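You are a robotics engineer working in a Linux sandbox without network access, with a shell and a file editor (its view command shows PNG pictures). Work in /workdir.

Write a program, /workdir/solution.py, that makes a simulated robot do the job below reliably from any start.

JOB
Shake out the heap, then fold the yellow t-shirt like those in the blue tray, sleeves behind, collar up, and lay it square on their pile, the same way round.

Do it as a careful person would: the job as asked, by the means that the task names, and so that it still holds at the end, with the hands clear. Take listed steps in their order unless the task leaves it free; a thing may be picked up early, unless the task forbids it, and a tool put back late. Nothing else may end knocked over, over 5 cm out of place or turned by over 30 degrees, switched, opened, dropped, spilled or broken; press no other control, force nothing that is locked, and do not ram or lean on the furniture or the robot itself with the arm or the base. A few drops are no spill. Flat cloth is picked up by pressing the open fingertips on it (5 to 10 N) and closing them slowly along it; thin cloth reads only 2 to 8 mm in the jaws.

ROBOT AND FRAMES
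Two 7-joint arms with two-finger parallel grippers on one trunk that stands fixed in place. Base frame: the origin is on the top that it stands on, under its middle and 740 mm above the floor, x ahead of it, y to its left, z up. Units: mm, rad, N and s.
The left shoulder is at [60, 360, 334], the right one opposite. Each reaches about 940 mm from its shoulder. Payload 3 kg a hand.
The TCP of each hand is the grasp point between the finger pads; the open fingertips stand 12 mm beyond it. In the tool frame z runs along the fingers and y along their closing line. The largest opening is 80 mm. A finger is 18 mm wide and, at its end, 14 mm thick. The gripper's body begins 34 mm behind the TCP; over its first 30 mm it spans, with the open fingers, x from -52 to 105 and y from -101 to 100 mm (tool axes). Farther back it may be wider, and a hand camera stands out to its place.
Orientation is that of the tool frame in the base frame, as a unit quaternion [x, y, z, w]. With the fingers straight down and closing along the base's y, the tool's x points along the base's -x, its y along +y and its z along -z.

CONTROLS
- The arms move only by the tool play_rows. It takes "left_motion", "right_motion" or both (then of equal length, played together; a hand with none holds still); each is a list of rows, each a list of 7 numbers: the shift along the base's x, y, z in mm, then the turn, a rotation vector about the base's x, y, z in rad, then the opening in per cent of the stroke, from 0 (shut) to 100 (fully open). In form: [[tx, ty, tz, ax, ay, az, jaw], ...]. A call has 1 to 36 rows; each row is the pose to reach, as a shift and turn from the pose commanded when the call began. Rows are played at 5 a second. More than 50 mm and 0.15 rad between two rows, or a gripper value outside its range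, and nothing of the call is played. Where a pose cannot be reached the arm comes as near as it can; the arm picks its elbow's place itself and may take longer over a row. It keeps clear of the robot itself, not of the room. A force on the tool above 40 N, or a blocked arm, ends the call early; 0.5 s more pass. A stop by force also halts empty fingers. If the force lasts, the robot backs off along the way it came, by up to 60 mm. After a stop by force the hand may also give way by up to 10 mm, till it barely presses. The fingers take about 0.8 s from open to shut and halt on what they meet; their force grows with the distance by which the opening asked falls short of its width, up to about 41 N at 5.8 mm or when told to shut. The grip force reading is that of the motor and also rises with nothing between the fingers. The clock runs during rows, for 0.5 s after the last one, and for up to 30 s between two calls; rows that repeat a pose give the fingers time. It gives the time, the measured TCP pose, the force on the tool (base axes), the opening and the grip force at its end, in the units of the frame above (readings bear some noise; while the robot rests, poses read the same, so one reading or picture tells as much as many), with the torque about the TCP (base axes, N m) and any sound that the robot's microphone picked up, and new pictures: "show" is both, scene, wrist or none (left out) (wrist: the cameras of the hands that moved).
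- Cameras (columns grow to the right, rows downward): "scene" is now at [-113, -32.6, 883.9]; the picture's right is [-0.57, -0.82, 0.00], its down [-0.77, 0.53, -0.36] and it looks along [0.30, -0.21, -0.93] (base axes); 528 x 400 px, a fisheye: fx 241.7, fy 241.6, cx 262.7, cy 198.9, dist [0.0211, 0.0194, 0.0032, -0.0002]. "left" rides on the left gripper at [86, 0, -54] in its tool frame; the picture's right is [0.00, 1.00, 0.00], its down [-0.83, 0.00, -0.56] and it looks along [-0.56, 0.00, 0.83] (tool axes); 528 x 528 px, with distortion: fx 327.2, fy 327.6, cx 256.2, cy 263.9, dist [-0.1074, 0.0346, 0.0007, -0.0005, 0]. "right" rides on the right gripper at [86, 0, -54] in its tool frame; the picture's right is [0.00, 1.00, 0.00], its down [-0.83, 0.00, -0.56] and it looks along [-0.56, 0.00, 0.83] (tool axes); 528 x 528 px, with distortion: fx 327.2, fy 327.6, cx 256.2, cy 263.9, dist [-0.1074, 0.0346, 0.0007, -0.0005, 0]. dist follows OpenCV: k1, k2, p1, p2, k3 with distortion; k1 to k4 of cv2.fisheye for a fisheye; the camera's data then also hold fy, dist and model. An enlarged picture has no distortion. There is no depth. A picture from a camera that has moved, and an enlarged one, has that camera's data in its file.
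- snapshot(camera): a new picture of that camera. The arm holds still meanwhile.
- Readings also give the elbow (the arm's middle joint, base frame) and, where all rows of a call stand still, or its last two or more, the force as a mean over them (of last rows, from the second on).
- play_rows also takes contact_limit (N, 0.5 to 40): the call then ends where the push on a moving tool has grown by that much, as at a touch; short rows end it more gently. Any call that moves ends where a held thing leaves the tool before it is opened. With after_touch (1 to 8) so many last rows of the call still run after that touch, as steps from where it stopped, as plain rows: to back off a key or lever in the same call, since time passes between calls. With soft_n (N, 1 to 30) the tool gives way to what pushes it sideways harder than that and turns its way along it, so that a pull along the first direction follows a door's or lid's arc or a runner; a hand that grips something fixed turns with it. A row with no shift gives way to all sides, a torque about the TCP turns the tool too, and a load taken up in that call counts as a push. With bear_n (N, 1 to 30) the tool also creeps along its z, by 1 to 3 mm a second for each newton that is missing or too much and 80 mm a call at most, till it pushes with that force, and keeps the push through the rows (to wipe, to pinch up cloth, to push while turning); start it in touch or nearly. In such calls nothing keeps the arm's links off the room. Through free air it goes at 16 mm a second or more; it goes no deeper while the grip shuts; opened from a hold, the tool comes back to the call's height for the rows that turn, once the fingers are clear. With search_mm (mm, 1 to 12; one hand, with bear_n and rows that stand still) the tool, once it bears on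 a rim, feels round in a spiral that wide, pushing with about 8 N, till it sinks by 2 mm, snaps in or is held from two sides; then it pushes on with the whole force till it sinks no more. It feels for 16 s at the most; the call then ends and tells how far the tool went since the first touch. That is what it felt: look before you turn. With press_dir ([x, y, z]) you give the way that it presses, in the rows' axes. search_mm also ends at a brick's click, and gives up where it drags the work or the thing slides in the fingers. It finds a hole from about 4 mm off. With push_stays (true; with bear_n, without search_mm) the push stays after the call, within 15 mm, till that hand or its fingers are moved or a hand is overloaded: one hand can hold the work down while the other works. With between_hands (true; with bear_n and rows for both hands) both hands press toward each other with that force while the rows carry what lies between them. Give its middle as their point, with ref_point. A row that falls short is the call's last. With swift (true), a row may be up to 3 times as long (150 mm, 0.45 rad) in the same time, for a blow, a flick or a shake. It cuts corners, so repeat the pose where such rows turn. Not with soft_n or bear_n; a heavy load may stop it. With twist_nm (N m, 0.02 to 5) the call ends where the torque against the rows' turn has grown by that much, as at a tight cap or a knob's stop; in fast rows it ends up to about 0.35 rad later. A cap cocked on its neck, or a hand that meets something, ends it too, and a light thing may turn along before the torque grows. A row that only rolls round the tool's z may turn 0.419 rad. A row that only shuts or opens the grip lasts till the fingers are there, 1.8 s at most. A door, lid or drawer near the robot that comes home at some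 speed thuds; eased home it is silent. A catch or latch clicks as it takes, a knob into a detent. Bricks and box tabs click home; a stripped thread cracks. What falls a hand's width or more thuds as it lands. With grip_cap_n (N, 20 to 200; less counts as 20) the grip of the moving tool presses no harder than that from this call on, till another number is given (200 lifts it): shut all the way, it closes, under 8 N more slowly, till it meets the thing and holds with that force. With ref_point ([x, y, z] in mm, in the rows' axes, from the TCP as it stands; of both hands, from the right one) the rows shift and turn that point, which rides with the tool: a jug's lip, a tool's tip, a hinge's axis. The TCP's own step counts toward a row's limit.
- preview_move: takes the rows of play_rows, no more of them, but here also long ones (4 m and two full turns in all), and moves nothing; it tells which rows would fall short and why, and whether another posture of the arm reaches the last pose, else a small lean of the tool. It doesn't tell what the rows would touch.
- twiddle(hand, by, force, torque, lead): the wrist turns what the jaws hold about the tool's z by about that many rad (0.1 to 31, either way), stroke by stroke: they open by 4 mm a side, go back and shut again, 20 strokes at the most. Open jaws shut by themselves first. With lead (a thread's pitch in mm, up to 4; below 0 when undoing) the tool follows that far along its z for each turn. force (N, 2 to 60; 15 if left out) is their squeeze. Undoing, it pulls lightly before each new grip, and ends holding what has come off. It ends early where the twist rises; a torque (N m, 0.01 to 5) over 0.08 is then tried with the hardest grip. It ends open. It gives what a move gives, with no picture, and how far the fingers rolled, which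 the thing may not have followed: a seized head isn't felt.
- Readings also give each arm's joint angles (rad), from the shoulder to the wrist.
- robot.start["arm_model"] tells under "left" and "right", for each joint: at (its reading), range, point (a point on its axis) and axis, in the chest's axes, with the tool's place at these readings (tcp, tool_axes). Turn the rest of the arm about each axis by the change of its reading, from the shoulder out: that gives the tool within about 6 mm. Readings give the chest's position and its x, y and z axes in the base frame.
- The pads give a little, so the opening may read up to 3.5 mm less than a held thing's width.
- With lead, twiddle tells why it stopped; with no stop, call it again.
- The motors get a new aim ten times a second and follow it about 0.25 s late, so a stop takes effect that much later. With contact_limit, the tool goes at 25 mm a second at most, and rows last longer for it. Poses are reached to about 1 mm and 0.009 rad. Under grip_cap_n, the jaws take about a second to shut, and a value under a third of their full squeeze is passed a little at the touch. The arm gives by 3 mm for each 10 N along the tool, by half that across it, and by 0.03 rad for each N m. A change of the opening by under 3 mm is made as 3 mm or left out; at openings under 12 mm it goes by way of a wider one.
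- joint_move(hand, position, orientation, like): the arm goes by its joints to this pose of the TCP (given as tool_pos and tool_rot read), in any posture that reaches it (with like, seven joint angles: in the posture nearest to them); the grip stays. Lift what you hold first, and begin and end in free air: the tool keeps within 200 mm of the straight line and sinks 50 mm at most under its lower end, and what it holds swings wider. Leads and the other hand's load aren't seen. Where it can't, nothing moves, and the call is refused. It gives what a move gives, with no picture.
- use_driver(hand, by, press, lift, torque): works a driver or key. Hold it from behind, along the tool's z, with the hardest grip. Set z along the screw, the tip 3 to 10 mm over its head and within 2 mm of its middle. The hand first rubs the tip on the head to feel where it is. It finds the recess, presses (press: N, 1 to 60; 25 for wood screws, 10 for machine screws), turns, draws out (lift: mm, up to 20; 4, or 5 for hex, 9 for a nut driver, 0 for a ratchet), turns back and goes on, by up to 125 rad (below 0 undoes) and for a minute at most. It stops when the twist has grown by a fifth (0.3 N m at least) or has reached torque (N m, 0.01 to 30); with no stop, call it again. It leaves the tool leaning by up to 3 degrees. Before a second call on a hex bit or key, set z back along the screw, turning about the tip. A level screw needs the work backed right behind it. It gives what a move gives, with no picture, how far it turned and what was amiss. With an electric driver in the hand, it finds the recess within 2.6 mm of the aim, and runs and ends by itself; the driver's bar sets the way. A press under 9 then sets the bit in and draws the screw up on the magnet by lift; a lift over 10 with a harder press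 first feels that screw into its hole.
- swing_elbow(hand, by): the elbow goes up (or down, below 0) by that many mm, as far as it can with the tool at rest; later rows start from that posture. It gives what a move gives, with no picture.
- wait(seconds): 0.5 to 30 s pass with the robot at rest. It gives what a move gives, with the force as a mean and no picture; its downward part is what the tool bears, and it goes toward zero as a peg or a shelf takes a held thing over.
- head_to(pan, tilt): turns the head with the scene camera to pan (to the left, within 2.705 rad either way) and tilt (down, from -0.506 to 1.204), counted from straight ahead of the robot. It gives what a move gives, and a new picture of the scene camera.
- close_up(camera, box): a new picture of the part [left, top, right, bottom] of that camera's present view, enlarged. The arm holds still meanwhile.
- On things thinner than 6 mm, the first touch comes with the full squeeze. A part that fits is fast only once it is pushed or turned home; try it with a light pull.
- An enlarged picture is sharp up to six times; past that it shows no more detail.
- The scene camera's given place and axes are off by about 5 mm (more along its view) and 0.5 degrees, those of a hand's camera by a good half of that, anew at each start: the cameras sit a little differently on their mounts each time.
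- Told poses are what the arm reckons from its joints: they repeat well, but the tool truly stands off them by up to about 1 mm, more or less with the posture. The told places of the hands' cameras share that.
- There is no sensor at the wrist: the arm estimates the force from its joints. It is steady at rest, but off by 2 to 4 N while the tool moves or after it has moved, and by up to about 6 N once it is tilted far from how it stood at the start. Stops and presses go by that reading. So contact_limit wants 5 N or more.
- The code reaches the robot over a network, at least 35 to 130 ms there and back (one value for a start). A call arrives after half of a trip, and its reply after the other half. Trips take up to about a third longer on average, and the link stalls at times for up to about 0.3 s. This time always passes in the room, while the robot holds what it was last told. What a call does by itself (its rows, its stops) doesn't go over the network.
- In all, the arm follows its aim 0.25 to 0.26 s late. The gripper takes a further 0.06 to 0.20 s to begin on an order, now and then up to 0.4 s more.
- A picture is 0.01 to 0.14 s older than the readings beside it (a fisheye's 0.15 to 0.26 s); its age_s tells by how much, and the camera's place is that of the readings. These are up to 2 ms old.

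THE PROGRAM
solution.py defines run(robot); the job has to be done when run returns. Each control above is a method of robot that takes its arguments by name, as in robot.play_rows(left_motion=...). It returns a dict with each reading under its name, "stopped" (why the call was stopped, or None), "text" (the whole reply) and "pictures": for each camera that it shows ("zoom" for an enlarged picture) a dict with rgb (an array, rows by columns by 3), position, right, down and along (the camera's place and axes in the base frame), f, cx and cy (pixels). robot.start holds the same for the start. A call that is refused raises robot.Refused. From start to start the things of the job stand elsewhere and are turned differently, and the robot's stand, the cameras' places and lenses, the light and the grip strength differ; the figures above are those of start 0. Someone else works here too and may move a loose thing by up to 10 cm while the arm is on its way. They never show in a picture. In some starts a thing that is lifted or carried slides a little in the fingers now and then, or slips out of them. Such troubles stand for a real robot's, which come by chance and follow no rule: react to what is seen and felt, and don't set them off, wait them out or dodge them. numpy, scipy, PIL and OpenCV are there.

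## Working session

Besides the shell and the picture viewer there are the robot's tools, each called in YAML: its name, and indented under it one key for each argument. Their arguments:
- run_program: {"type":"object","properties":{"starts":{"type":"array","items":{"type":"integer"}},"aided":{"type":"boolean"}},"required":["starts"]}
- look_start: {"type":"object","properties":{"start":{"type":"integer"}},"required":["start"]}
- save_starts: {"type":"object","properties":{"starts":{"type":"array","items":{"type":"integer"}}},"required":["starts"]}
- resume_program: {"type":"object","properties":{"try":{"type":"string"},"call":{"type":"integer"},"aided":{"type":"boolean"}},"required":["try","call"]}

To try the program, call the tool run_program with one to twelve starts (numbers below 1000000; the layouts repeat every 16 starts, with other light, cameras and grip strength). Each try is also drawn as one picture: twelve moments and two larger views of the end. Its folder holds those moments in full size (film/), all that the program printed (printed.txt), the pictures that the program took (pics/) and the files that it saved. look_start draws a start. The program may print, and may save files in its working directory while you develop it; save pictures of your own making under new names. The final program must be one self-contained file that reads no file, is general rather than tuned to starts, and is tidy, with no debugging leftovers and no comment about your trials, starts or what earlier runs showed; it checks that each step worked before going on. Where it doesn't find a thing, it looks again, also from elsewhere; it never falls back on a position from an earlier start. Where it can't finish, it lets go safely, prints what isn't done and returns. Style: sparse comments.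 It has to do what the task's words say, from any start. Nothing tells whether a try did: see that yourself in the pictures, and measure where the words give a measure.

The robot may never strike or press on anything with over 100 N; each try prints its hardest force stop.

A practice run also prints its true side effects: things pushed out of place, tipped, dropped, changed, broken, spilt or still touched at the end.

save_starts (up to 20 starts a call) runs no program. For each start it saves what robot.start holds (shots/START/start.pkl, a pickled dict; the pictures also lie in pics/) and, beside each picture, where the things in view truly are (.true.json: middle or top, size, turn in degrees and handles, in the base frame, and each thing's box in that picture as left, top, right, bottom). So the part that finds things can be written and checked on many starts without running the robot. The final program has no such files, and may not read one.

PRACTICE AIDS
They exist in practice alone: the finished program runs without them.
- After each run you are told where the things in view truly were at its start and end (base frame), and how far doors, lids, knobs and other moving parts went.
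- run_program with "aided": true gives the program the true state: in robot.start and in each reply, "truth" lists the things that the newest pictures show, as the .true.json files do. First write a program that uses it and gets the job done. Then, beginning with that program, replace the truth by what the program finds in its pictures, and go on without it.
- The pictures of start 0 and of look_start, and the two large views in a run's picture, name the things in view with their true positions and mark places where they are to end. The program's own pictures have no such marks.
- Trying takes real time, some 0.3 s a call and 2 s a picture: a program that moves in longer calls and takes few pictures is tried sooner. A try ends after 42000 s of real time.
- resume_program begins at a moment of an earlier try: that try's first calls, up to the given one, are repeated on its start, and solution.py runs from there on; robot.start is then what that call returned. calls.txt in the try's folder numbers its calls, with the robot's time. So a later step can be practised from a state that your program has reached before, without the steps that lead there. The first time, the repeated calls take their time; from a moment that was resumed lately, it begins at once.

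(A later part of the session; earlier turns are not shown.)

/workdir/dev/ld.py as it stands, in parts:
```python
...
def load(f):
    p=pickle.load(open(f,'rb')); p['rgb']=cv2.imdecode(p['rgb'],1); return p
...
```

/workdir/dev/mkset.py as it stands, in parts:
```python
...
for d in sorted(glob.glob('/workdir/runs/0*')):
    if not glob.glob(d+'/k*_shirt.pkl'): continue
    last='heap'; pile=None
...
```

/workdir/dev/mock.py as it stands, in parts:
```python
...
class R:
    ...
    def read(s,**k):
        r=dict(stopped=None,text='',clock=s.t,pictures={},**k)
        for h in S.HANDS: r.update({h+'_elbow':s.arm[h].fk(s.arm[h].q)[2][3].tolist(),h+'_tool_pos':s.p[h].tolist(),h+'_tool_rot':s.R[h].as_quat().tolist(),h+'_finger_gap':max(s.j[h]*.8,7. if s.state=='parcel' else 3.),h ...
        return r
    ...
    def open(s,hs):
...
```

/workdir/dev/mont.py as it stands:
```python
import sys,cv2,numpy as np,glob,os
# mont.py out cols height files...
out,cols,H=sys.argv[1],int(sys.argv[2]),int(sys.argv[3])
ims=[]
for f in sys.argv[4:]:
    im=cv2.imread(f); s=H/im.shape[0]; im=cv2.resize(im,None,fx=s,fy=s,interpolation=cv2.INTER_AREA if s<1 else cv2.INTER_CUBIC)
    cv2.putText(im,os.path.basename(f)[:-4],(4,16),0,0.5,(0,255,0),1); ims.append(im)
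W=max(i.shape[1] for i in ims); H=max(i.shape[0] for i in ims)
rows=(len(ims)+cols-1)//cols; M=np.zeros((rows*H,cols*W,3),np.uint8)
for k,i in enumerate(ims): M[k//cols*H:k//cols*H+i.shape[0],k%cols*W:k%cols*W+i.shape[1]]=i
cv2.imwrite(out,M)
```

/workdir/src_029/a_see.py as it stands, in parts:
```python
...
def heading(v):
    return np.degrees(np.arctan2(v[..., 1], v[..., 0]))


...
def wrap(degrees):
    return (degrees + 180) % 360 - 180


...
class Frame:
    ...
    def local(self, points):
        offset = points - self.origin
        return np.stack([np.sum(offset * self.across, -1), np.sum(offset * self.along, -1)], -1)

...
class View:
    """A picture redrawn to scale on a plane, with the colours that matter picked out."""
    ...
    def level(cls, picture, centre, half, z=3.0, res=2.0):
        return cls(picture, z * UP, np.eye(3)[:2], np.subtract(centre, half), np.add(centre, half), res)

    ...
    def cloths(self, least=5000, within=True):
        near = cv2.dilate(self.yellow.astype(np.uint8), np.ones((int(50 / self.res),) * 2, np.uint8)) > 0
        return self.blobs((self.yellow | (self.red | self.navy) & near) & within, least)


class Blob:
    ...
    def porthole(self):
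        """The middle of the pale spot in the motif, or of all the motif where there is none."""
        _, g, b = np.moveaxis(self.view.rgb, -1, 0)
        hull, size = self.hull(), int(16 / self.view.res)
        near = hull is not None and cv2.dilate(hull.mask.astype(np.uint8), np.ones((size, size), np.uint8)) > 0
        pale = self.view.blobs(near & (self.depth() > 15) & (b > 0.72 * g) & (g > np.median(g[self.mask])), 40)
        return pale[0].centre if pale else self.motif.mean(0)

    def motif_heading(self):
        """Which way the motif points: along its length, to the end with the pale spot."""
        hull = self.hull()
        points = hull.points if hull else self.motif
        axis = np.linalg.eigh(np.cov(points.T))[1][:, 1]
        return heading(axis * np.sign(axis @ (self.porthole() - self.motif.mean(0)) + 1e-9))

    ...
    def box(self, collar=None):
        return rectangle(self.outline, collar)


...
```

View /workdir/view/m.png

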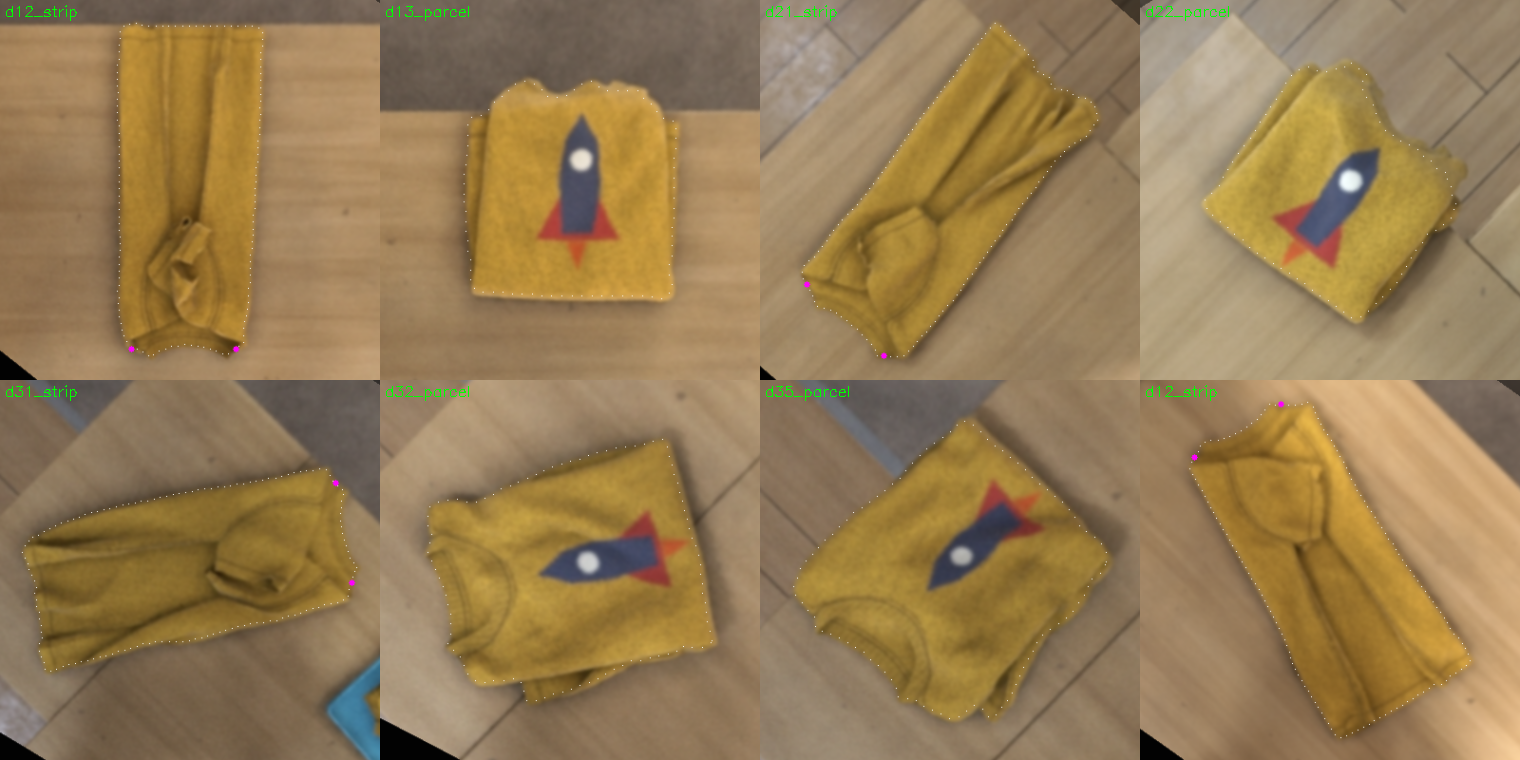

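```bash
cd /workdir; python3 dev/mont.py view/m.png 5 310 $(ls runs/029_start132/d*_strip.png | head -1) $(ls runs/029_start132/d*_parcel.png | head -5 | sed -n '1p;2p;4p;5p') $(ls runs/029_start140/d*_parcel.png | sed -n '3p;4p') $(ls runs/029_start140/d*_carry.png | tail -2) $(ls runs/029_start140/d*_final.png | head -1)  $(ls runs/029_start137/d*_strip.png | head -1) $(ls runs/029_start137/d*_parcel.png | head -1) $(ls runs/029_start137/d*_carry.png | head -2) $(ls runs/029_start137/d*_parcel.png | sed -n 2p); grep "^\[2\(2[6-9]\|3[0-9]\|40\) " runs/029_start140/log.txt | cut -c1-235
```

```text
[226 337s]   mv 8900 l [588, 157, 110] F[-1, -2, -2] g47.2 q[0.1, 0.5, 0.2, 1.9, 0.1, 1.1, -1.7] e(-193,-45) r [541, 11, 110] F[-1, 0, 0] g47.0 q[0.3, 0.5, 0.3, 2.0, 0.4, 0.7, -0.9] e(-212,-92)
[227 337s] set 0 of 1 False
[227 337s] move lay [ 410. -130.] 121
[228 339s]   mv 8935 l [587, 158, 27] F[-1, -3, 1] g47.0 q[0.1, 0.7, 0.2, 1.9, 0.0, 0.9, -1.7] e(-221,-50) r [541, 12, 26] F[-1, -1, 0] g47.0 q[0.3, 0.7, 0.3, 1.9, 0.3, 0.6, -1.0] e(-248,-106)
[229 341s]   mv 9065 l [575, 164, 20] F[0, -2, 4] g17.6 q[0.1, 0.7, 0.2, 1.9, 0.0, 0.9, -1.7] e(-218,-48) r [531, 16, 20] F[3, -3, 6] g17.3 q[0.3, 0.7, 0.3, 2.0, 0.3, 0.5, -0.9] e(-251,-110)
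[230 342s]   mv 9148 l [573, 164, 25] F[-2, -1, 0] g5.9 q[0.1, 0.7, 0.2, 1.9, 0.0, 0.9, -1.7] e(-217,-49) r [528, 18, 24] F[0, 0, 0] g6.8 q[0.3, 0.7, 0.3, 2.0, 0.3, 0.6, -0.9] e(-249,-108)
[230 342s] gaps [5.9, 6.8]
[231 344s]   mv 9276 l [519, 184, 204] F[-2, -1, -1] g5.9 q[-0.0, 0.0, 0.4, 2.4, 0.3, 0.8, -1.9] e(-81,-25) r [475, 42, 203] F[0, 0, -2] g6.5 q[0.7, 0.2, 0.1, 2.2, 0.1, 0.5, -0.5] e(-141,-95)
[232 347s]   mv 9387 l [397, 30, 273] F[-1, -1, -1] g5.7 q[0.2, -0.1, 0.5, 2.4, 0.3, 1.0, -2.0] e(-45,-44) r [281, -64, 273] F[1, 1, -2] g6.5 q[0.7, -0.6, 0.3, 2.8, 0.1, 0.7, 0.4] e(106,50)
[233 347s] peek 31 carry cent=[340,-20,172] corn=[[289,-94,100],[424,66,103],[405,86,101],[255,-29,91]] own_=[[320,-61,88],[371,-19,51],[359,-24,100],[347,-8,110]] neck=[349,22,69] top_=284 [(408, -129, 35, 32), (402, -121, 14, 30), (4
[234 350s]   mv 9586 l [506, -137, 83] F[-1, -2, -2] g5.7 q[0.3, 0.8, 0.6, 1.7, -0.3, 0.8, -1.6] e(-265,-127) r [390, -229, 85] F[-1, 2, 0] g6.5 q[1.0, 0.1, -0.4, 2.8, 1.2, 0.0, -1.2] e(-114,-76)
[235 350s] peek 32 carry cent=[402,-120,61] corn=[[373,-240,87],[511,-132,65],[443,22,53],[268,-100,56]] own_=[[329,-91,55],[374,-45,60],[384,-65,59],[370,-59,67]] neck=[357,-22,44] top_=95 [(408, -129, 35, 32), (402, -121, 14, 30), (4
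[236 353s]   mv 9730 l [518, -155, 119] F[-3, -3, -2] g57.8 q[0.2, 0.9, 0.7, 1.6, -0.4, 0.9, -1.5] e(-266,-113) r [402, -249, 118] F[0, 1, -1] g57.5 q[0.8, -0.1, -0.4, 3.0, 0.3, 0.1, -0.5] e(-47,-9)
[237 356s]   mv 9764 l [515, -153, 77] F[0, -1, -1] g9.7 q[0.1, 1.0, 0.9, 1.6, -0.7, 0.9, -1.4] e(-273,-95) r [399, -245, 78] F[0, -1, -1] g9.2 q[1.1, 0.2, -0.5, 2.8, 1.4, 0.1, -1.4] e(-128,-88)
[238 358s]   TEXT play_rows None the right forearm leant on something, up to 19 N
[238 358s]   mv 9904 l [518, -149, 61] F[-3, -4, 9] g9.7 q[0.1, 1.1, 0.9, 1.6, -0.7, 0.9, -1.4] e(-275,-96) r [399, -246, 68] F[0, 0, 2] g9.2 q[1.0, 0.2, -0.5, 2.8, 1.5, 0.1, -1.5] e(-142,-100)
[239 360s]   TEXT play_rows None the right forearm leant on something, up to 19 N
[239 360s]   mv 9958 l [514, -158, 182] F[-1, -3, 0] g9.7 q[0.1, 0.9, 1.0, 1.6, -0.6, 1.1, -1.4] e(-251,-85) r [402, -249, 184] F[0, 0, -2] g9.2 q[0.6, -0.4, -0.4, 3.0, -0.2, 0.3, -0.2] e(48,50)
[240 363s]   mv 9969 l [521, 400, 380] F[0, -1, 0] g9.7 q[-1.1, -0.5, 0.9, 2.2, 0.4, 1.2, -0.9] e(-91,-119) r [460, -97, 347] F[2, -2, 1] g9.2 q[0.8, 0.0, -0.2, 2.0, 0.0, 1.6, -0.0] e(-88,-50)
```

View /workdir/view/m.png

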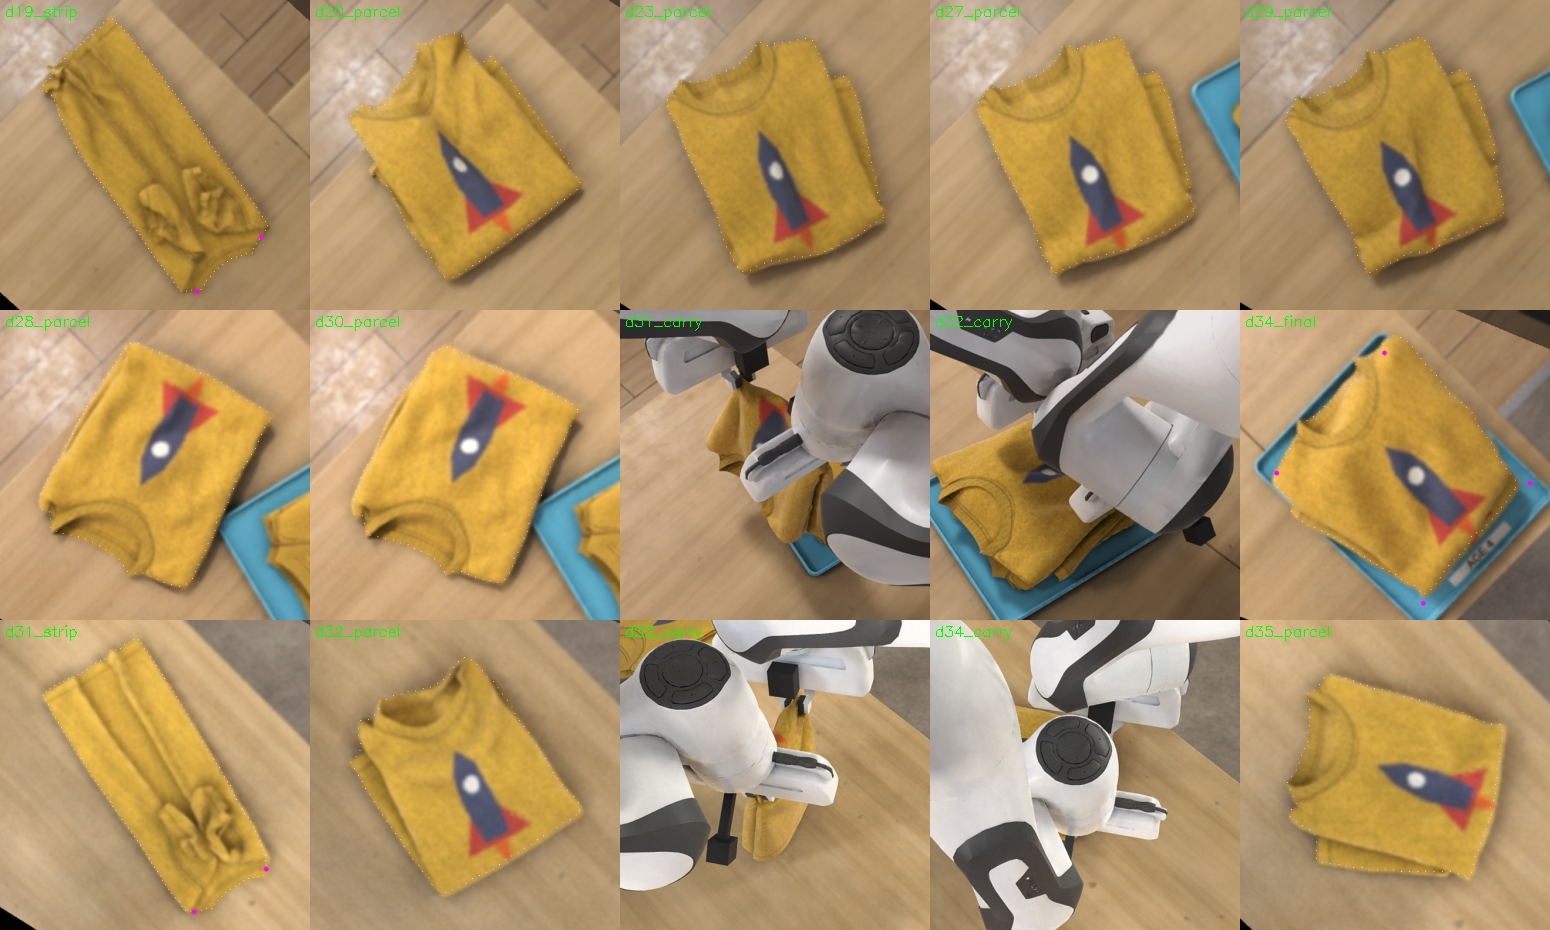

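```bash
cd /workdir; grep -H "leant" runs/02[5-9]*/log.txt | cut -c1-140; cat > dev/t18.py <<'EOF'
import re,glob,json,numpy as np,sys
for d in sorted(sum((glob.glob('/workdir/runs/%s_*'%r) for r in sys.argv[1:]),[])):
    L=open(d+'/log.txt').read().split('\n'); out=[]; top=None
    for i,l in enumerate(L):
        if m:=re.search(r' top ([\d.]+)$',l): top=float(m[1])
        if m:=re.search(r'profile (\[.*\]) v',l):
            p=eval(m[1]); out.append('| S '+'/'.join(str(b-a) for a,b in p))
        if m:=re.search(r'draw \d+ (parcel|final) .*?corn=(\[\[.*?\]\]) .*neck=(\[.*?\])',l):
            c=np.array(json.loads(m[2]))[:,:2]; n=np.array(json.loads(m[3]))[:2]
            k=np.argsort(np.linalg.norm(c-n,axis=1)); s='%s %d/%d'%(m[1][0],np.linalg.norm(c[k[0]]-c[k[1]]),np.linalg.norm(c[k[2]]-c[k[3]]))
            if m[1]=='parcel': s+='[%s]'%re.search(r'parcel \[(\d+)',L[i-1])[1]
            out.append(s)
        if m:=re.search(r' move (park|lay)',l): out.append(m[1].upper())
        if 'g9.' in l and 'mv' in l and (m:=re.findall(r'\[-?\d+, -?\d+, (\d+)\] F\[-?\d+, -?\d+, (-?\d+)\] g9',l)) and len(m)==2 and int(m[0][0])<72: out.append('pat%s top%d'%(str(m).replace("'","").replace(' ',''),top))
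    print(d[-12:],' '.join(out))
EOF
python3 dev/t18.py 027 028 029
```

```text
runs/028_start99/log.txt:[228 345s]   TEXT play_rows stopped in row 8 (right hand): the arm was blocked (forearm on the other arm); the comm
runs/029_start140/log.txt:[238 358s]   TEXT play_rows None the right forearm leant on something, up to 19 N
runs/029_start140/log.txt:[239 360s]   TEXT play_rows None the right forearm leant on something, up to 19 N
/027_start76 | S 159/164/168/179/182/177 p 134/182[193] PARK p 180/175[185] p 180/175[185] LAY f 181/171
/027_start79 | S 177/181/182/184/183/190 p 165/200[225]
/027_start80 
/027_start81 | S 167/172/174/178/188/195 p 184/177[201] PARK p 136/162[180] | S 174/176/177/181/185/183 p 193/174[200] PARK
/027_start82 | S 177/180/178/179/175/167
/027_start83 | S 164/171/171/176/176/172 p 141/173[180] PARK p 165/170[180] p 165/170[180] LAY f 179/171
/027_start84 | S 154/158/158/161/159/166 p 175/159[170] PARK p 171/158[172] p 171/158[172] LAY f 178/154
/027_start85 | S 168/162/165/176/183/197 pat[(18,6),(17,5)] top33 p 190/174[192] p 190/174[192] LAY pat[(64,6),(68,5)] top33 f 181/173
/027_start87 | S 156/163/165/174/171/174 p 159/172[179] PARK p 163/166[181] p 163/166[184] LAY f 173/165
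/027_start88 | S 172/170/170/174/177/176 p 153/178[177] PARK p 183/174[186] p 183/174[185] LAY f 193/169
/027_start89 | S 177/181/181/183/181/173 pat[(18,8),(17,8)] top33 p 176/185[190] PARK p 182/188[203] p 182/188[202] LAY pat[(65,5),(67,6)] top33 f 169/187
/027_start91 | S 175/175/173/176/183/186 p 182/175[194] PARK p 199/173[204] p 199/173[204] LAY f 178/174
028_start101 | S 175/182/177/176/178/178 p 198/188[200] p 198/188[199] LAY pat[(71,1),(70,1)] top31 pat[(67,5),(66,6)] top31 f 220/185
028_start102 | S 190/191/188/186/183/179 p 180/187[195] p 180/187[195] LAY f 195/185
028_start105 | S 173/179/178/177/170/161 p 149/177[193] PARK p 194/173[196] p 194/173[197] LAY pat[(68,1),(69,2)] top41 f 202/171
028_start106 | S 175/178/181/185/183/180 p 142/182[186] p 142/182[185] LAY pat[(70,4),(67,4)] top36 f 171/177
028_start107 | S 172/179/181/184/187/191 p 198/187[200] PARK p 202/187[209] | S 176/175/172/175/174/178 p 153/175[186] PARK p 186/175[188] p 184/175[187] LAY f 191/171
028_start109 | S 176/180/177/177/174/172 p 176/178[187] p 176/178[187] LAY f 194/177
028_start110 | S 184/186/183/186/188/187 p 159/176[195] p 159/176[196] LAY pat[(70,3),(67,6)] top36 f 181/173
/028_start95 | S 178/182/185/189/195/185 p 162/183[199] PARK p 195/183[200] p 195/183[201] LAY f 202/179
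/028_start96 | S 171/174/173/176/179/181 p 154/182[194] PARK p 204/177[197] p 204/177[197] LAY f 214/171
/028_start97 | S 183/182/181/186/185/185 p 165/184[190] p 165/184[190] PARK p 191/182[194] LAY f 215/169
/028_start98 | S 184/181/182/185/183/174 | S 172/175/178/186/189/187
/028_start99 | S 171/174/175/182/184/179 p 145/172[186] PARK p 178/167[185] p 178/167[185] LAY f 183/170
029_start128 | S 175/177/170/171/174/172 p 149/171[181] PARK p 194/174[195] p 194/174[194] LAY f 219/165
029_start130 | S 178/185/188/194/198/194 p 199/197[205] PARK p 184/193[201] p 184/193[200] LAY f 204/193
029_start132 | S 177/179/177/180/177/161 p 151/174[187] PARK p 171/167[196] p 171/167[196] LAY p 170/166[198] LAY p 170/160[201] LAY
029_start134 | S 183/184/181/186/201/207
029_start136 | S 174/176/169/171/171/183 p 154/169[191]
029_start137 | S 166/171/175/181/184/182 p 173/176[186] PARK p 160/172[203] p 160/172[204] LAY
029_start138 | S 163/169/173/177/185/185 p 141/174[190]
029_start139 | S 178/176/173/180/183/184 p 162/174[188] PARK p 183/169[191] p 183/169[190] LAY f 193/171
029_start140 | S 178/175/176/181/182/183 p 150/184[188] PARK p 182/179[191] p 182/179[192] LAY p 181/165[192] LAY pat[(61,9),(68,2)] top38 f 212/162
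029_start142 | S 169/173/171/173/176/175 p 180/167[187] p 180/167[187] LAY f 194/170
029_start143 | S 178/183/187/192/187/183 p 163/187[196] PARK p 215/178[220]
029_start146 | S 180/186/183/180/190/185 p 157/174[201] PARK
```

```bash
cd /workdir; grep -n -A8 "def side_folds" src_027/c_job.py | cut -c1-170; grep -n "VARIANTS\|^P = " src_027/*.py | cut -c1-400; grep -h " start [0-9]" runs/027*/log.txt | cut -c1-100; grep -n -B6 -A4 "forearm on the other" runs/028_start99/log.txt | cut -c1-230
```

```text
708:    def side_folds(self, fit, side):
709-        frame, blob = fit.frame, fit.blob
710-        outward = side * frame.across
711-        points = [blob.edge_from(blob.spot_near(frame.world(side * u, v), 17), outward) for u, v in ((420, -85), (260, -520))]
712-        draw("side", blob, fit, points) if side < 0 else 0  #DEV
713-        crease = frame.origin @ outward + self.pile_size[0] / 2
714-        return self.folds(points, outward, [crease - P["in_sleeve"], crease - P["in_hem"]], [23 if side > 0 else 28, 22], {0: 0})
715-
716-    def fold_side(self, fit, side):
src_027/c_job.py:11:P = dict(taut=12, in_sleeve=3, in_hem=0, cin=17, kv=8, xo=1, xw=42, xt=4, width=48, low=40)  #DEV
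src_027/d_dev.py:87:    v = VARIANTS.get("run%d" % number, VARIANTS.get(start, {})); P.update(v); note("start", start, v, time.strftime("%H:%M:%S"))
src_027/e_var.py:2:VARIANTS = {}
src_027/e_var_base.py:2:VARIANTS = {}
[0 0s] start 76 {} 11:34:13
[0 0s] start 79 {} 11:35:00
[0 0s] start 80 {} 11:34:58
[0 0s] start 81 {} 11:34:11
[0 0s] start 82 {} 11:34:12
[0 0s] start 83 {} 11:35:00
[0 0s] start 84 {} 11:35:00
[0 0s] start 85 {} 11:34:11
[0 0s] start 87 {} 11:34:13
[0 0s] start 88 {} 11:34:11
[0 0s] start 89 {} 11:35:01
[0 0s] start 91 {} 11:35:00
273-[222 334s]   mv 6953 l [414, 40, 271] F[1, -1, 0] g7.0 q[0.3, -0.1, 0.4, 2.3, 0.3, 1.0, -2.1] e(-54,-41) r [288, -27, 271] F[2, 1, -1] g7.0 q[1.0, -0.4, 0.0, 2.8, -0.2, 0.6, 0.6] e(62,49)
274-[223 334s] peek 30 carry cent=[346,8,188] corn=[[277,-51,229],[427,36,186],[397,85,95],[251,6,88]] own_=[[339,-6,99],[380,15,115],[418,42,190],[360,7,154]] neck=[347,29,71] top_=289 [(402, -93, 35, 33), (397, -86, 14, 30), (40
275-[224 338s]   mv 7069 l [515, -131, 83] F[1, -1, 1] g7.0 q[0.5, 0.7, 0.3, 1.7, 0.0, 0.8, -1.9] e(-270,-158) r [390, -196, 83] F[0, 1, 0] g7.0 q[0.5, 0.1, 0.2, 2.8, 1.1, -0.1, -1.0] e(-122,-72)
276-[225 338s] peek 31 carry cent=[417,-108,64] corn=[[378,-215,60],[525,-126,77],[433,35,57],[279,-67,49]] own_=[[362,-52,52],[419,-46,62],[486,-69,59],[403,-78,61]] neck=[368,-2,47] top_=102 [(402, -93, 35, 33), (406, -102, 6, 3
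277-[226 340s]   mv 7123 l [527, -150, 117] F[0, -2, 0] g58.1 q[0.5, 0.7, 0.3, 1.6, 0.0, 0.9, -1.8] e(-269,-159) r [401, -215, 116] F[0, 1, -2] g58.1 q[0.5, -0.0, -0.0, 2.9, 0.4, 0.0, -0.5] e(-67,-33)
278-[227 343s]   mv 7140 l [524, -146, 77] F[2, -1, 1] g10.1 q[0.2, 1.0, 0.7, 1.6, -0.5, 0.9, -1.6] e(-274,-111) r [400, -212, 77] F[0, 0, 1] g10.1 q[0.5, 0.2, 0.2, 2.8, 1.4, -0.1, -1.2] e(-133,-76)
279:[228 345s]   TEXT play_rows stopped in row 8 (right hand): the arm was blocked (forearm on the other arm); the commanded pose is now the measured one the right forearm leant on something, up to 36 N
280-[228 345s]   mv 7201 l [532, -142, 65] F[1, -1, 1] g10.1 q[0.2, 1.0, 0.7, 1.5, -0.5, 0.9, -1.6] e(-278,-114) r [396, -210, 70] F[2, 0, 1] g10.1 q[0.5, 0.2, 0.2, 2.7, 1.5, -0.1, -1.4] e(-143,-79)
281-[229 346s]   mv 7235 l [527, -150, 182] F[2, -1, 1] g10.1 q[0.2, 0.8, 0.8, 1.5, -0.4, 1.1, -1.6] e(-252,-102) r [401, -215, 183] F[2, 1, 0] g10.1 q[0.4, -0.3, -0.0, 2.9, 0.1, 0.3, -0.2] e(19,9)
282-[230 348s]   mv 7240 l [520, 400, 380] F[1, 0, -1] g10.1 q[-0.7, -0.4, 0.6, 2.3, 0.2, 1.2, -0.8] e(-42,-64) r [461, -65, 348] F[0, 1, -1] g10.1 q[0.5, 0.1, 0.2, 1.9, -0.0, 1.6, 0.0] e(-104,-59)
283-[231 350s]   mv 7244 l [520, 400, 380] F[2, 0, 1] g10.1 q[-0.1, -0.3, -0.0, 2.3, 0.0, 1.2, -0.6] e(7,0)
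```

```bash
cd /workdir; grep -H "blocked" runs/02[7-9]*/log.txt | sed 's/runs.//; s/.log.txt//; s/TEXT play_rows//; s/the commanded pose is now the measured one//' | cut -c1-220; echo; grep -c "REFUSED play" runs/02[7-9]*/log.txt | grep -v ":0"; sed -n '/^\[236 /,/^\[241 /p' runs/029_start146/log.txt | cut -c1-230; sed -n '/^\[128 /,/^\[132 /p' runs/029_start143/log.txt | cut -c1-230
```

```text
027_start91:[114 158s]    stopped in row 15 (left hand): the arm was blocked (arm near the other arm);  
027_start91:[114 158s] SETBACK stopped in row 15 (left hand): the arm was blocked (arm near the other arm); 
028_start97:[118 171s]    stopped in row 4 (left hand): the arm was blocked (arm near the other arm);  
028_start97:[118 171s] SETBACK stopped in row 4 (left hand): the arm was blocked (arm near the other arm); 
028_start97:[122 174s]    stopped in row 1 (left hand): the arm was blocked (arm near the other arm);  left hand out of reach, approached as far as the arm can: row 1 (row 1: the arm would meet the other arm; short by 30
028_start99:[228 345s]    stopped in row 8 (right hand): the arm was blocked (forearm on the other arm);  the right forearm leant on something, up to 36 N

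runs/029_start138/log.txt:1
runs/029_start143/log.txt:1
[236 368s]   mv 10647 l [253, -2, 22] F[0, -1, 0] g2.3 q[1.7, 0.5, -0.6, 2.7, -0.7, -0.1, 1.4] e(-163,-206) r [377, -68, 22] F[0, 1, 1] g5.9 q[0.8, 0.4, -0.0, 2.5, 0.8, 0.4, -2.7] e(-200,-141)
[236 368s] gaps [2.3, 5.9]
[237 372s]   mv 10817 l [383, 249, 32] F[-2, 0, 2] g2.3 q[1.0, 0.5, -0.8, 2.8, -1.0, -0.6, 0.8] e(-218,-139) r [504, 191, 32] F[-1, -1, 3] g4.6 q[0.9, 0.9, -0.1, 1.4, 0.4, 0.9, -2.1] e(-301,-238)
[238 374s]   mv 10921 l [394, 271, 107] F[-2, 0, -1] g40.3 q[0.9, 0.2, -1.0, 2.7, -2.0, -0.3, 1.5] e(-117,-44) r [515, 212, 106] F[-1, -2, 0] g39.6 q[0.9, 0.9, -0.1, 1.3, 0.4, 1.0, -2.0] e(-293,-231)
[239 376s]   TEXT play_rows None left hand out of reach, approached as far as the arm can: row 2 (row 2: joint 5, 6 at its end (1 is at the shoulder); short by 20.0 mm and 0.122 rad)
[239 376s]   mv 10943 l [446, 301, 148] F[0, 1, 0] g40.3 q[0.2, 0.3, -0.2, 2.2, -2.8, -0.6, 2.0] e(-127,-20) r [516, 77, 168] F[-2, 0, 2] g39.6 q[1.0, 0.5, -0.3, 1.9, 0.4, 0.8, -1.8] e(-212,-164)
[240 377s]   TEXT play_rows None left hand out of reach, approached as far as the arm can: row 1 (row 1: joint 5, 6 at its end (1 is at the shoulder); short by 32.0 mm and 0.192 rad)
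[240 377s]   mv 10947 l [447, 302, 148] F[-1, -1, -2] g40.3 q[0.2, 0.3, -0.2, 2.2, -2.9, -0.6, 2.0] e(-128,-21) r [516, 42, 182] F[2, 0, 0] g39.6 q[1.0, 0.4, -0.3, 2.0, 0.4, 0.8, -1.7] e(-188,-144)
[241 378s]   TEXT play_rows None left hand out of reach, approached as far as the arm can: row 1 (row 1: joint 5, 6 at its end (1 is at the shoulder); short by 31.0 mm and 0.192 rad)
[128 180s]   mv 4982 l [676, 170, 490] F[0, 0, 0] g3.5 q[0.3, 0.3, -0.0, 1.3, 0.0, 1.6, -1.5] e(-153,-51) r [626, -116, 488] F[0, 0, 0] g3.8 q[0.8, 0.2, -0.4, 1.4, 0.1, 1.5, -1.0] e(-136,-70)
[129 180s] peek 18 held cent=[632,11,286] corn=[[630,-148,161],[678,181,466],[634,194,135],[557,-143,193]] own_=[[611,-131,434],[677,177,482],[645,192,129],[565,-144,181]] neck=[609,-19,95] top_=492 [(279, -243, 35, 42)]
[130 184s]   mv 5192 l [265, 242, 22] F[-2, 0, 1] g3.5 q[0.5, 0.2, -0.1, 3.0, -1.0, 0.1, -0.4] e(-130,-54) r [215, -43, 24] F[0, 0, 1] g3.8 q[1.2, 0.3, -0.1, 2.7, 0.1, 0.2, -0.4] e(-155,-156)
[131 185s]   TEXT play_rows None left hand out of reach, approached as far as the arm can: row 2 (row 2: joint 4 at its end (1 is at the shoulder); short by 9.0 mm and 0.0 rad)
[131 185s]   mv 5242 l [266, 244, 40] F[-1, 0, -2] g43.5 q[0.1, 0.1, 0.2, 3.0, -0.9, 0.2, -0.5] e(-96,-30) r [215, -42, 48] F[-1, 1, -1] g43.8 q[1.2, 0.2, -0.1, 2.8, 0.1, 0.3, -0.3] e(-132,-132)
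[132 186s]   TEXT play_rows None left hand out of reach, approached as far as the arm can: row 1 (row 1: joint 4 at its end (1 is at the shoulder); short by 33.0 mm and 0.0 rad)
```

```bash
cd /workdir; cat dev/t17.py; python3 dev/t17.py 028 029 2>&1 | cut -c1-260
```

```text
import glob,re
for f in sorted(glob.glob('/workdir/runs/0[12]*_start*/log.txt')):
    n=f.split('/')[-2]
    if int(n[:3])<17: continue
    out=[]
    for l in open(f):
        if m:=re.search(r'\] length (\d+)',l): out.append('L'+m[1])
        elif m:=re.search(r'shirt area (\d+) (\w+)',l): out.append('%d%s'%(int(m[1])/1000,'*' if m[2]=='True' else ''))
        elif m:=re.search(r'\] laid (\w+)',l): out.append(m[1][:2])
        elif '] half ' in l: out.append('FOLD')
        elif 'SETBACK' in l: out.append('SB')
    if out: print(n,' '.join(out))
019_start17 29 L438 92* si 117 si 123 si 133 si 140 si 143 si 145 si 146 L455 112
019_start18 27 L448 86 si 113* si 112* si 120* he 115 SB 114 si 119* he 133 sh 142
019_start19 28 L419 67* si 117* he 108 he 113 he 111 he 111 he 111 he 111 L485 83
019_start20 29 L439 74* si 105* si 132* SB 24 L451 105* si 139* si 140* si 139* si 139*
019_start21 27 L471 69 si 136* he 144 FOLD 33* L370 L436 74* si 124 si 133 he 132
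019_start24 28 L420 67 si 99 si 141* he 117 he 118 SB 118 he 118 SB 117 he 120 he 121 L411
019_start25 28 L400 L408 63 SB 27 L434 88 SB SB SB
019_start28 29 L321 L416 76 si 126 si 127 si 127 si 135 he 129 he 128 sh 137 FOLD
019_start39 29 L435 69* si 101 he 143 FOLD SB 37* L469 117* he 143 FOLD SB
019_start42 29 L404 83 si 114 he 101 he 106 SB 25 L453 110 he 146 FOLD SB SB SB
019_start45 28 L452 108 si 146 he 142 he 139 FOLD SB SB SB 64 L409 61 SB
019_start46 27 L438 75* si 97 he 132 he 134 FOLD SB SB SB 34* L441 60 SB
021_start48 29 L430 68 si 109* he 100* si 114* si 121* si 126* SB 128* SB 128* si 122* SB 124* SB 124* si 112 SB
021_start49 26 L443 48 si 92* sh 123 si 144 sh 145 FOLD SB
021_start50 28 L418 48 si 123 he 142 FOLD 113 he 134 SB 134 SB 134 si 128* sh 130 he 137 FOLD SB SB SB
021_start51 28 L448 73* si 110* sh 139 FOLD
021_start52 28 L422 94 sh 138 he 148 FOLD SB
021_start53 28 L404 71* si 137* sh 133 si 145 sh 147 FOLD SB SB SB 76 L392 L418 71 si 128 sh 144
021_start55 28 L413 55* SB 20 L490 111* sh 142 FOLD
021_start57 29 L431 75 si 121 sh 148 FOLD
021_start58 29 L412 72 si 139 SB 139 SB 139 he 132 si 130 he 136 sh 150 FOLD
021_start60 28 L470 72 si 103* he 143 SB 108 si 124 sh 142 FOLD SB
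021_start61 29 L452 81 si 115* sh 142 FOLD
021_start63 27 L404 SB SB SB SB SB
022_start2 SB
022_start5 SB SB
022_start9 SB SB
025_start65 30 L454 93 sh 149 FOLD
025_start66 29 L446 86 sh 127 he 135 sh 152 FOLD 43* si 77* si 84 sh 147 FOLD SB 37* L425 63* si 123*
025_start67 28 SB 26 L422 73 si 142* sh 135 FOLD SB 35* L418 112* he 141 FOLD
025_start68 28 L402 53* SB 51* si 119 sh 145 FOLD SB SB 20* L426 88 si 119* he 133 sh 141 FOLD SB SB
025_start69 28 L445 88* sh 142 FOLD
025_start70 28 L466 107* sh 129 he 139 FOLD
025_start71 27 L433 76* si 96 he 148 FOLD
025_start72 28 L432 64 si 135* sh 143 he 140 FOLD
025_start73 28 L419 52 si 134 sh 141 FOLD SB SB SB SB SB
025_start75 27 L429 56* si 67* si 139* sh 142 he 139 sh 144 FOLD SB 38* L481 92 sh 125 si 134* sh 140 FOLD
025_start77 28 SB 24 L364 L430 95* sh 142 FOLD
025_start78 29 L454 86 si 120* sh 148 FOLD
027_start76 28 L444 82 si 134* sh 122 he 137 FOLD
027_start79 25 L445 80 sh 120 he 135 si 130* sh 125 he 137 si 128 sh 141 FOLD 38* L457 87* sh 112
027_start80 26 L409 60 si 86* si 86* si 89* he 90 si 88* si 91* si 99* he 94 L391 L406 56 si 91*
027_start81 29 L443 90 si 126 sh 147 FOLD SB 23* L405 76* si 145* sh 146 FOLD SB
027_start82 27 L449 62* si 118* si 124* sh 138 SB 31 L374 L434 68 si 100* L441 88* sh 122 he 138 FOLD
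027_start83 27 L470 82 si 114* si 118* he 126 sh 137 FOLD
027_start84 27 L429 81 si 117* he 126 sh 142 FOLD
027_start85 27 L454 87 sh 126 he 141 FOLD
027_start87 28 L401 53* si 112 si 139* sh 139 FOLD
027_start88 27 L422 88 sh 126 he 132 FOLD
027_start89 27 L438 63* si 93 he 141 FOLD
027_start91 28 L426 82 si 99 he 150 FOLD SB
028_start101 27 L445 80* si 90 he 143 FOLD L336 L367 L409 L384 54* si 72*
028_start102 27 L439 72 si 121* si 121* si 126* he 136 FOLD L412 L395 L447 59* si 107
028_start105 28 L442 73* si 119* he 135 sh 145 FOLD
028_start106 29 SB 23 L432 83 sh 132 he 140 FOLD
028_start107 28 L424 80 si 101* he 146 FOLD SB 41* L477 99 sh 146 he 137 FOLD
028_start109 26 SB 20 L405 L405 L419 69 si 99* he 142 FOLD L424 101* sh 141 FOLD
028_start110 30 L421 67* si 82* si 89* si 139 sh 137 he 144 FOLD
028_start95 28 L405 L450 103 sh 141 SB 137 FOLD
028_start96 28 L447 82 si 115 sh 142 FOLD
028_start97 28 L417 56 si 133 sh 144 FOLD SB
028_start98 28 L422 59* si 82* si 129 sh 132 si 136* he 143 FOLD 78 L408 L414 49 si 115 sh 101 L452 111 sh 148 sh 145 he 145 FOLD
028_start99 28 L408 L415 46* si 73* si 76* si 131 he 138 FOLD
029_start128 28 L415 99* si 127 sh 138 he 138 sh 142 FOLD
029_start130 28 L425 59 si 136 sh 136 si 144* sh 142 FOLD
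029_start132 29 L462 84 sh 126 si 146 he 136 FOLD SB SB SB 40* L419 48
029_start134 29 L472 94 sh 150 FOLD 81 si 91 si 88* L327 L410 L426 85* si 146 sh 147 he 146 FOLD
029_start136 27 L467 89 sh 139 he 130 sh 138 FOLD 29* L445 51* si 126* sh 106
029_start137 28 L414 51 si 97 si 109* si 117 si 116* si 124* sh 129 he 142 FOLD
029_start138 29 L417 91 sh 143 FOLD 33* L431 98 si 138* SB 127 he 141 FOLD
029_start139 29 L448 90 sh 130 he 140 FOLD
029_start140 28 L453 73 si 135* si 142* he 136 sh 145 FOLD SB L349
029_start142 28 L416 90* si 131* sh 122 he 137 FOLD
029_start143 28 L424 74 si 124 sh 139 SB 135 he 130 sh 139 FOLD 43* SB
029_start146 27 L408 L416 71 sh 120 si 141* sh 125 si 138* he 145 sh 133 he 139 FOLD
```

```bash
cd /workdir; sed -n 1,30p dev/t15.py | cut -c1-200; ls runs/029_start142/k* | tr '\n' ' '
```

```text
from ld import *
n=0;bad=0
for f in sorted(glob.glob('/workdir/runs/025_start*/k*_pile.pkl')):
    p=load(f); al=np.array(p['along']); c=np.array(p['position']); c=(c-al*c[2]/al[2])[:2]
    piles=S.find_piles(S.View.level(p,c,(400,400),34,1.5)); n+=1
    if not piles: print(f[14:],'none'); continue
    b=piles[0]; fr,sz=b.box()
    try: tr,ts=S.find_tray(b,fr.angle)
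    except S.Setback: ts=np.zeros(2)
    if np.abs(sz-[189,229]).max()>24 or np.abs(ts-[229,289]).max()>12: print(f[14:],sz.round(),ts.round(),b.whole,len(piles))
print(n)
runs/029_start142/k005_pile.pkl runs/029_start142/k007_pile.pkl runs/029_start142/k009_scene.pkl runs/029_start142/k011_shirt.pkl runs/029_start142/k037_snag.pkl runs/029_start142/k038_snag.pkl runs/029_start142/k041_shirt.pkl runs/029_start142/k055_snag.pkl runs/029_start142/k056_snag.pkl runs/029_start142/k058_shirt.pkl runs/029_start142/k073_snag.pkl runs/029_start142/k074_snag.pkl runs/029_start142/k076_shirt.pkl runs/029_start142/k093_snag.pkl runs/029_start142/k094_snag.pkl runs/029_start142/k098_shirt.pkl runs/029_start142/k109_shirt.pkl runs/029_start142/k121_shirt.pkl runs/029_start142/k135_pile.pkl runs/029_start142/k138_shirt.pkl runs/029_start142/k151_pile.pkl runs/029_start142/k154_shirt.pkl runs/029_start142/k175_pile.pkl runs/029_start142/k187_pile.pkl runs/029_start142/k189_pile.pkl runs/029_start142/k191_pile.pkl 
```

```bash
cd /workdir; cat dev/ld.py; cat > dev/t19.py <<'EOF'
from ld import *
import re,json,os
def midline(blob, frame, size, span):
    q = frame.local(blob.points)
    vs = np.linspace(span[0]*size[1], span[1]*size[1], 9)
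    mids = [(b.min()+b.max())/2 for b in (q[np.abs(q[:,1]-v)<3,0] for v in vs)]
    slope, off = np.polyfit(vs, mids, 1)
    return off, -np.degrees(np.arctan(slope))
def blob_of(d, call, z):
    ks=sorted(glob.glob(d+'/k*_shirt.pkl')); k=[k for k in ks if int(os.path.basename(k)[1:4])<=call][-1]
    return load(k)
for d in sorted(sum((glob.glob('/workdir/runs/%s_*'%r) for r in ('027','028','029')),[])):
    L=open(d+'/log.txt').read().split('\n'); out=[]
    for i,l in enumerate(L):
        if m:=re.match(r'\[(\d+) .*draw \d+ (strip|parcel) cent=(\[.*?\]).*neck=(\[.*?\])',l):
            c=np.array(json.loads(m[3]))[:2]; n=np.array(json.loads(m[4]))[:2]
            p=blob_of(d,int(m[1]),0); v=S.View.level(p,c,(400,400),6 if m[2]=='strip' else 12)
            b=min(v.cloths(6000),key=lambda b:np.linalg.norm(b.centre-c))
            f,sz=b.box(S.heading(n-c)); off,ang=midline(b,f,sz,(-.42,.38) if m[2]=='strip' else (-.35,.25))
            if m[2]=='strip': out.append('| S o%.0f a%.1f'%(off,ang))
            elif b.shows_motif: out.append('P o%.0f a%.1f m%.1f ph%.0f n%.0f'%(off,ang,S.wrap(b.motif_heading()-f.angle),f.local(b.porthole())[0],f.local(n)[0]))
        if m:=re.search(r' move (park|lay)',l): out.append(m[1].upper())
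        if m:=re.search(r'TRUE centre .* corners (\[\[.*?\]\]) neck \[\s*(-?\d+)',l):
            c=np.array(json.loads(m[1])); k=np.argsort(c[:,1]); a=c[k[2:]].mean(0)-c[k[:2]].mean(0)
            out.append('F o%.0f a%.1f n%s'%(c[:,0].mean(),-np.degrees(np.arctan2(a[0],a[1])),m[2]))
        if m:=re.search(r'skew (-?\d+)',l): out.append('m'+m[1])
    o=[x for j,x in enumerate(out) if not (x[0]=='P' and j+1<len(out) and out[j+1][0]=='P')]
    print(d[-12:].replace('start',''),'; '.join(o))
EOF
cd dev; python3 t19.py
```

```text
import sys,os,glob,pickle,re,cv2,numpy as np
os.chdir('/tmp'); sys.path.insert(0,'/workdir'); import solution as S
def load(f):
    p=pickle.load(open(f,'rb')); p['rgb']=cv2.imdecode(p['rgb'],1); return p
def sheet(ims,cols,out='/workdir/view/m.png'):
    H=max(i.shape[0] for i in ims); W=max(i.shape[1] for i in ims); rows=(len(ims)+cols-1)//cols; M=np.zeros((rows*H,cols*W,3),np.uint8)
    for k,i in enumerate(ims): M[k//cols*H:k//cols*H+i.shape[0],k%cols*W:k%cols*W+i.shape[1]]=i
    cv2.imwrite(out,M)
def bgr(v): return np.clip(v.rgb,0,255).astype(np.uint8)[:,:,::-1].copy()
def dot(im,v,q,col=(255,0,255),r=2): cv2.circle(im,tuple(((q-v.low)/v.res).astype(int).tolist()),r,col,-1)
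TRAY={0:(550,160,47),1:(479,-511,-43),2:(747,453,47),3:(410,-444,-44),4:(406,-439,-46),5:(803,395,46),6:(820,360,47),7:(489,753,91),8:(420,-425,-41),9:(835,428,43),10:(509,543,93),11:(392,-452,-44),12:(354,-483,-43),13:(525,535,89),14:(421,648,93),15:(531,117,42)}
def blob_of(e):
    v=S.View.level(load(e['f']),e['c'],(400,400)); F=S.Frame(e['tray'][:2],e['tray'][2]+90)
    off=np.linalg.norm(np.maximum(np.abs(F.local(v.grid()))-[100,120],0),axis=-1)>14
    return v.cloths(6000,off)[0]
def tile(b,e,pts=(),text='',H=224):
    c=(b.outline.min(0)+b.outline.max(0))/2; h=max(np.ptp(b.outline,axis=0).max()/2+25,170); v=S.View.level(b.view.picture,c,(h,h),3,2*h/H); im=bgr(v)[:H,:H].copy()
    for q,col in pts: dot(im,v,q,col,1)
    im=np.ascontiguousarray(np.rot90(im)[:,::-1]); cv2.putText(im,e['name'],(3,12),0,.42,(0,255,0),1); cv2.putText(im,text,(3,H-5),0,.45,(255,255,255),1); return im
/027_76 | S o-3 a1.2; P o1 a-0.9 m-0.8 ph11 n18; LAY; F o-3 a0.6 n13; m-2
/027_79 | S o-1 a1.8; P o8 a-1.2 m73.8 ph-32 n8
/027_80 
/027_81 | S o-2 a-0.5; P o0 a-4.0 m25.7 ph-14 n-38; | S o1 a-2.2; PARK
/027_82 | S o1 a0.4
/027_83 | S o1 a-0.9; P o0 a0.5 m0.1 ph-7 n-4; LAY; F o-14 a2.9 n-12; m-2
/027_84 | S o-1 a-0.2; P o-1 a-0.7 m-0.8 ph4 n4; LAY; F o0 a-0.9 n3; m-2
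/027_85 | S o-4 a0.9; P o-2 a-2.9 m-7.0 ph-6 n-12; LAY; F o-11 a1.1 n-23; m-1
/027_87 | S o-2 a1.7; P o-3 a-1.5 m0.3 ph2 n-6; LAY; F o0 a-5.7 n-1; m0
/027_88 | S o-0 a-0.1; P o2 a-1.3 m0.2 ph2 n-7; LAY; F o-6 a-3.6 n-2; m-4
/027_89 | S o-0 a-0.1; P o-0 a-4.1 m-6.1 ph-8 n-0; LAY; F o0 a-4.3 n-1; m-5
/027_91 | S o-4 a1.2; P o-1 a0.7 m-0.9 ph-6 n-8; LAY; F o14 a-0.8 n-3; m-1
028_101 | S o-0 a-0.3; P o0 a0.6 m-0.1 ph2 n-12; LAY; F o6 a1.4 n-14; m3
028_102 | S o2 a1.0; P o1 a-0.2 m0.4 ph1 n-6; LAY; F o-2 a-1.2 n-7; m-1
028_105 | S o0 a0.8; P o1 a2.5 m4.1 ph5 n-8; LAY; F o4 a-1.0 n-1; m1
028_106 | S o1 a-0.4; P o-0 a0.7 m-4.3 ph5 n5; LAY; F o-4 a0.3 n-7; m-2
028_107 | S o3 a-1.3; P o-3 a-4.5 m-2.2 ph-12 n1; | S o-1 a0.4; P o1 a0.9 m0.3 ph6 n11; LAY; F o5 a-1.0 n16; m-2
028_109 | S o1 a0.7; P o-0 a1.6 m-5.3 ph-0 n14; LAY; F o-3 a3.3 n3; m-3
028_110 | S o1 a0.1; P o-1 a-0.8 m-0.4 ph-15 n-21; LAY; F o-14 a0.8 n-28; m1
/028_95 | S o3 a-1.6; P o0 a-0.6 m-4.3 ph-2 n1; LAY; F o-4 a-4.5 n9; m-6
/028_96 | S o-1 a-0.1; P o2 a2.1 m-0.6 ph11 n6; LAY; F o4 a3.7 n-3; m5
/028_97 | S o0 a0.2; P o-2 a-2.3 m-6.8 ph2 n6; LAY; F o-4 a-2.8 n2; m-6
/028_98 | S o-0 a0.3; | S o-1 a1.0
/028_99 | S o-0 a0.5; P o-1 a-0.2 m-5.2 ph3 n11; LAY; F o2 a-3.1 n25; m-7
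029_128 | S o1 a0.2; P o0 a1.0 m-3.0 ph6 n19; LAY; F o0 a-1.2 n18; m-3
029_130 | S o1 a-0.6; P o0 a0.0 m-4.7 ph15 n18; LAY; F o-8 a-1.5 n11; m-5
029_132 | S o-2 a-0.7; P o-3 a-2.0 m1.4 ph-15 n-29; LAY; P o-4 a-2.1 m0.4 ph-16 n-33; LAY; P o-4 a-2.8 m-2.0 ph-17 n-35; LAY
029_134 | S o0 a-0.6
029_136 | S o-1 a1.1; P o-0 a0.6 m-0.2 ph1 n7
029_137 | S o-1 a0.2; P o0 a2.3 m-6.4 ph10 n26; LAY
029_138 | S o-0 a-0.4; P o0 a1.7 m-0.3 ph8 n17
029_139 | S o1 a-0.4; P o-0 a-1.4 m-3.2 ph-8 n-2; LAY; F o-3 a-0.7 n-1; m-4
029_140 | S o-1 a-0.1; P o-0 a-1.1 m-3.8 ph2 n17; LAY; P o1 a-1.1 m-1.5 ph4 n15; LAY; F o1 a-1.5 n13; m-3
029_142 | S o-0 a-0.3; P o-1 a-1.7 m5.9 ph-15 n-20; LAY; F o2 a3.5 n-25; m8
029_143 | S o1 a0.5; P o-0 a-3.1 m-7.8 ph8 n12
029_146 | S o4 a-0.3; PARK
```

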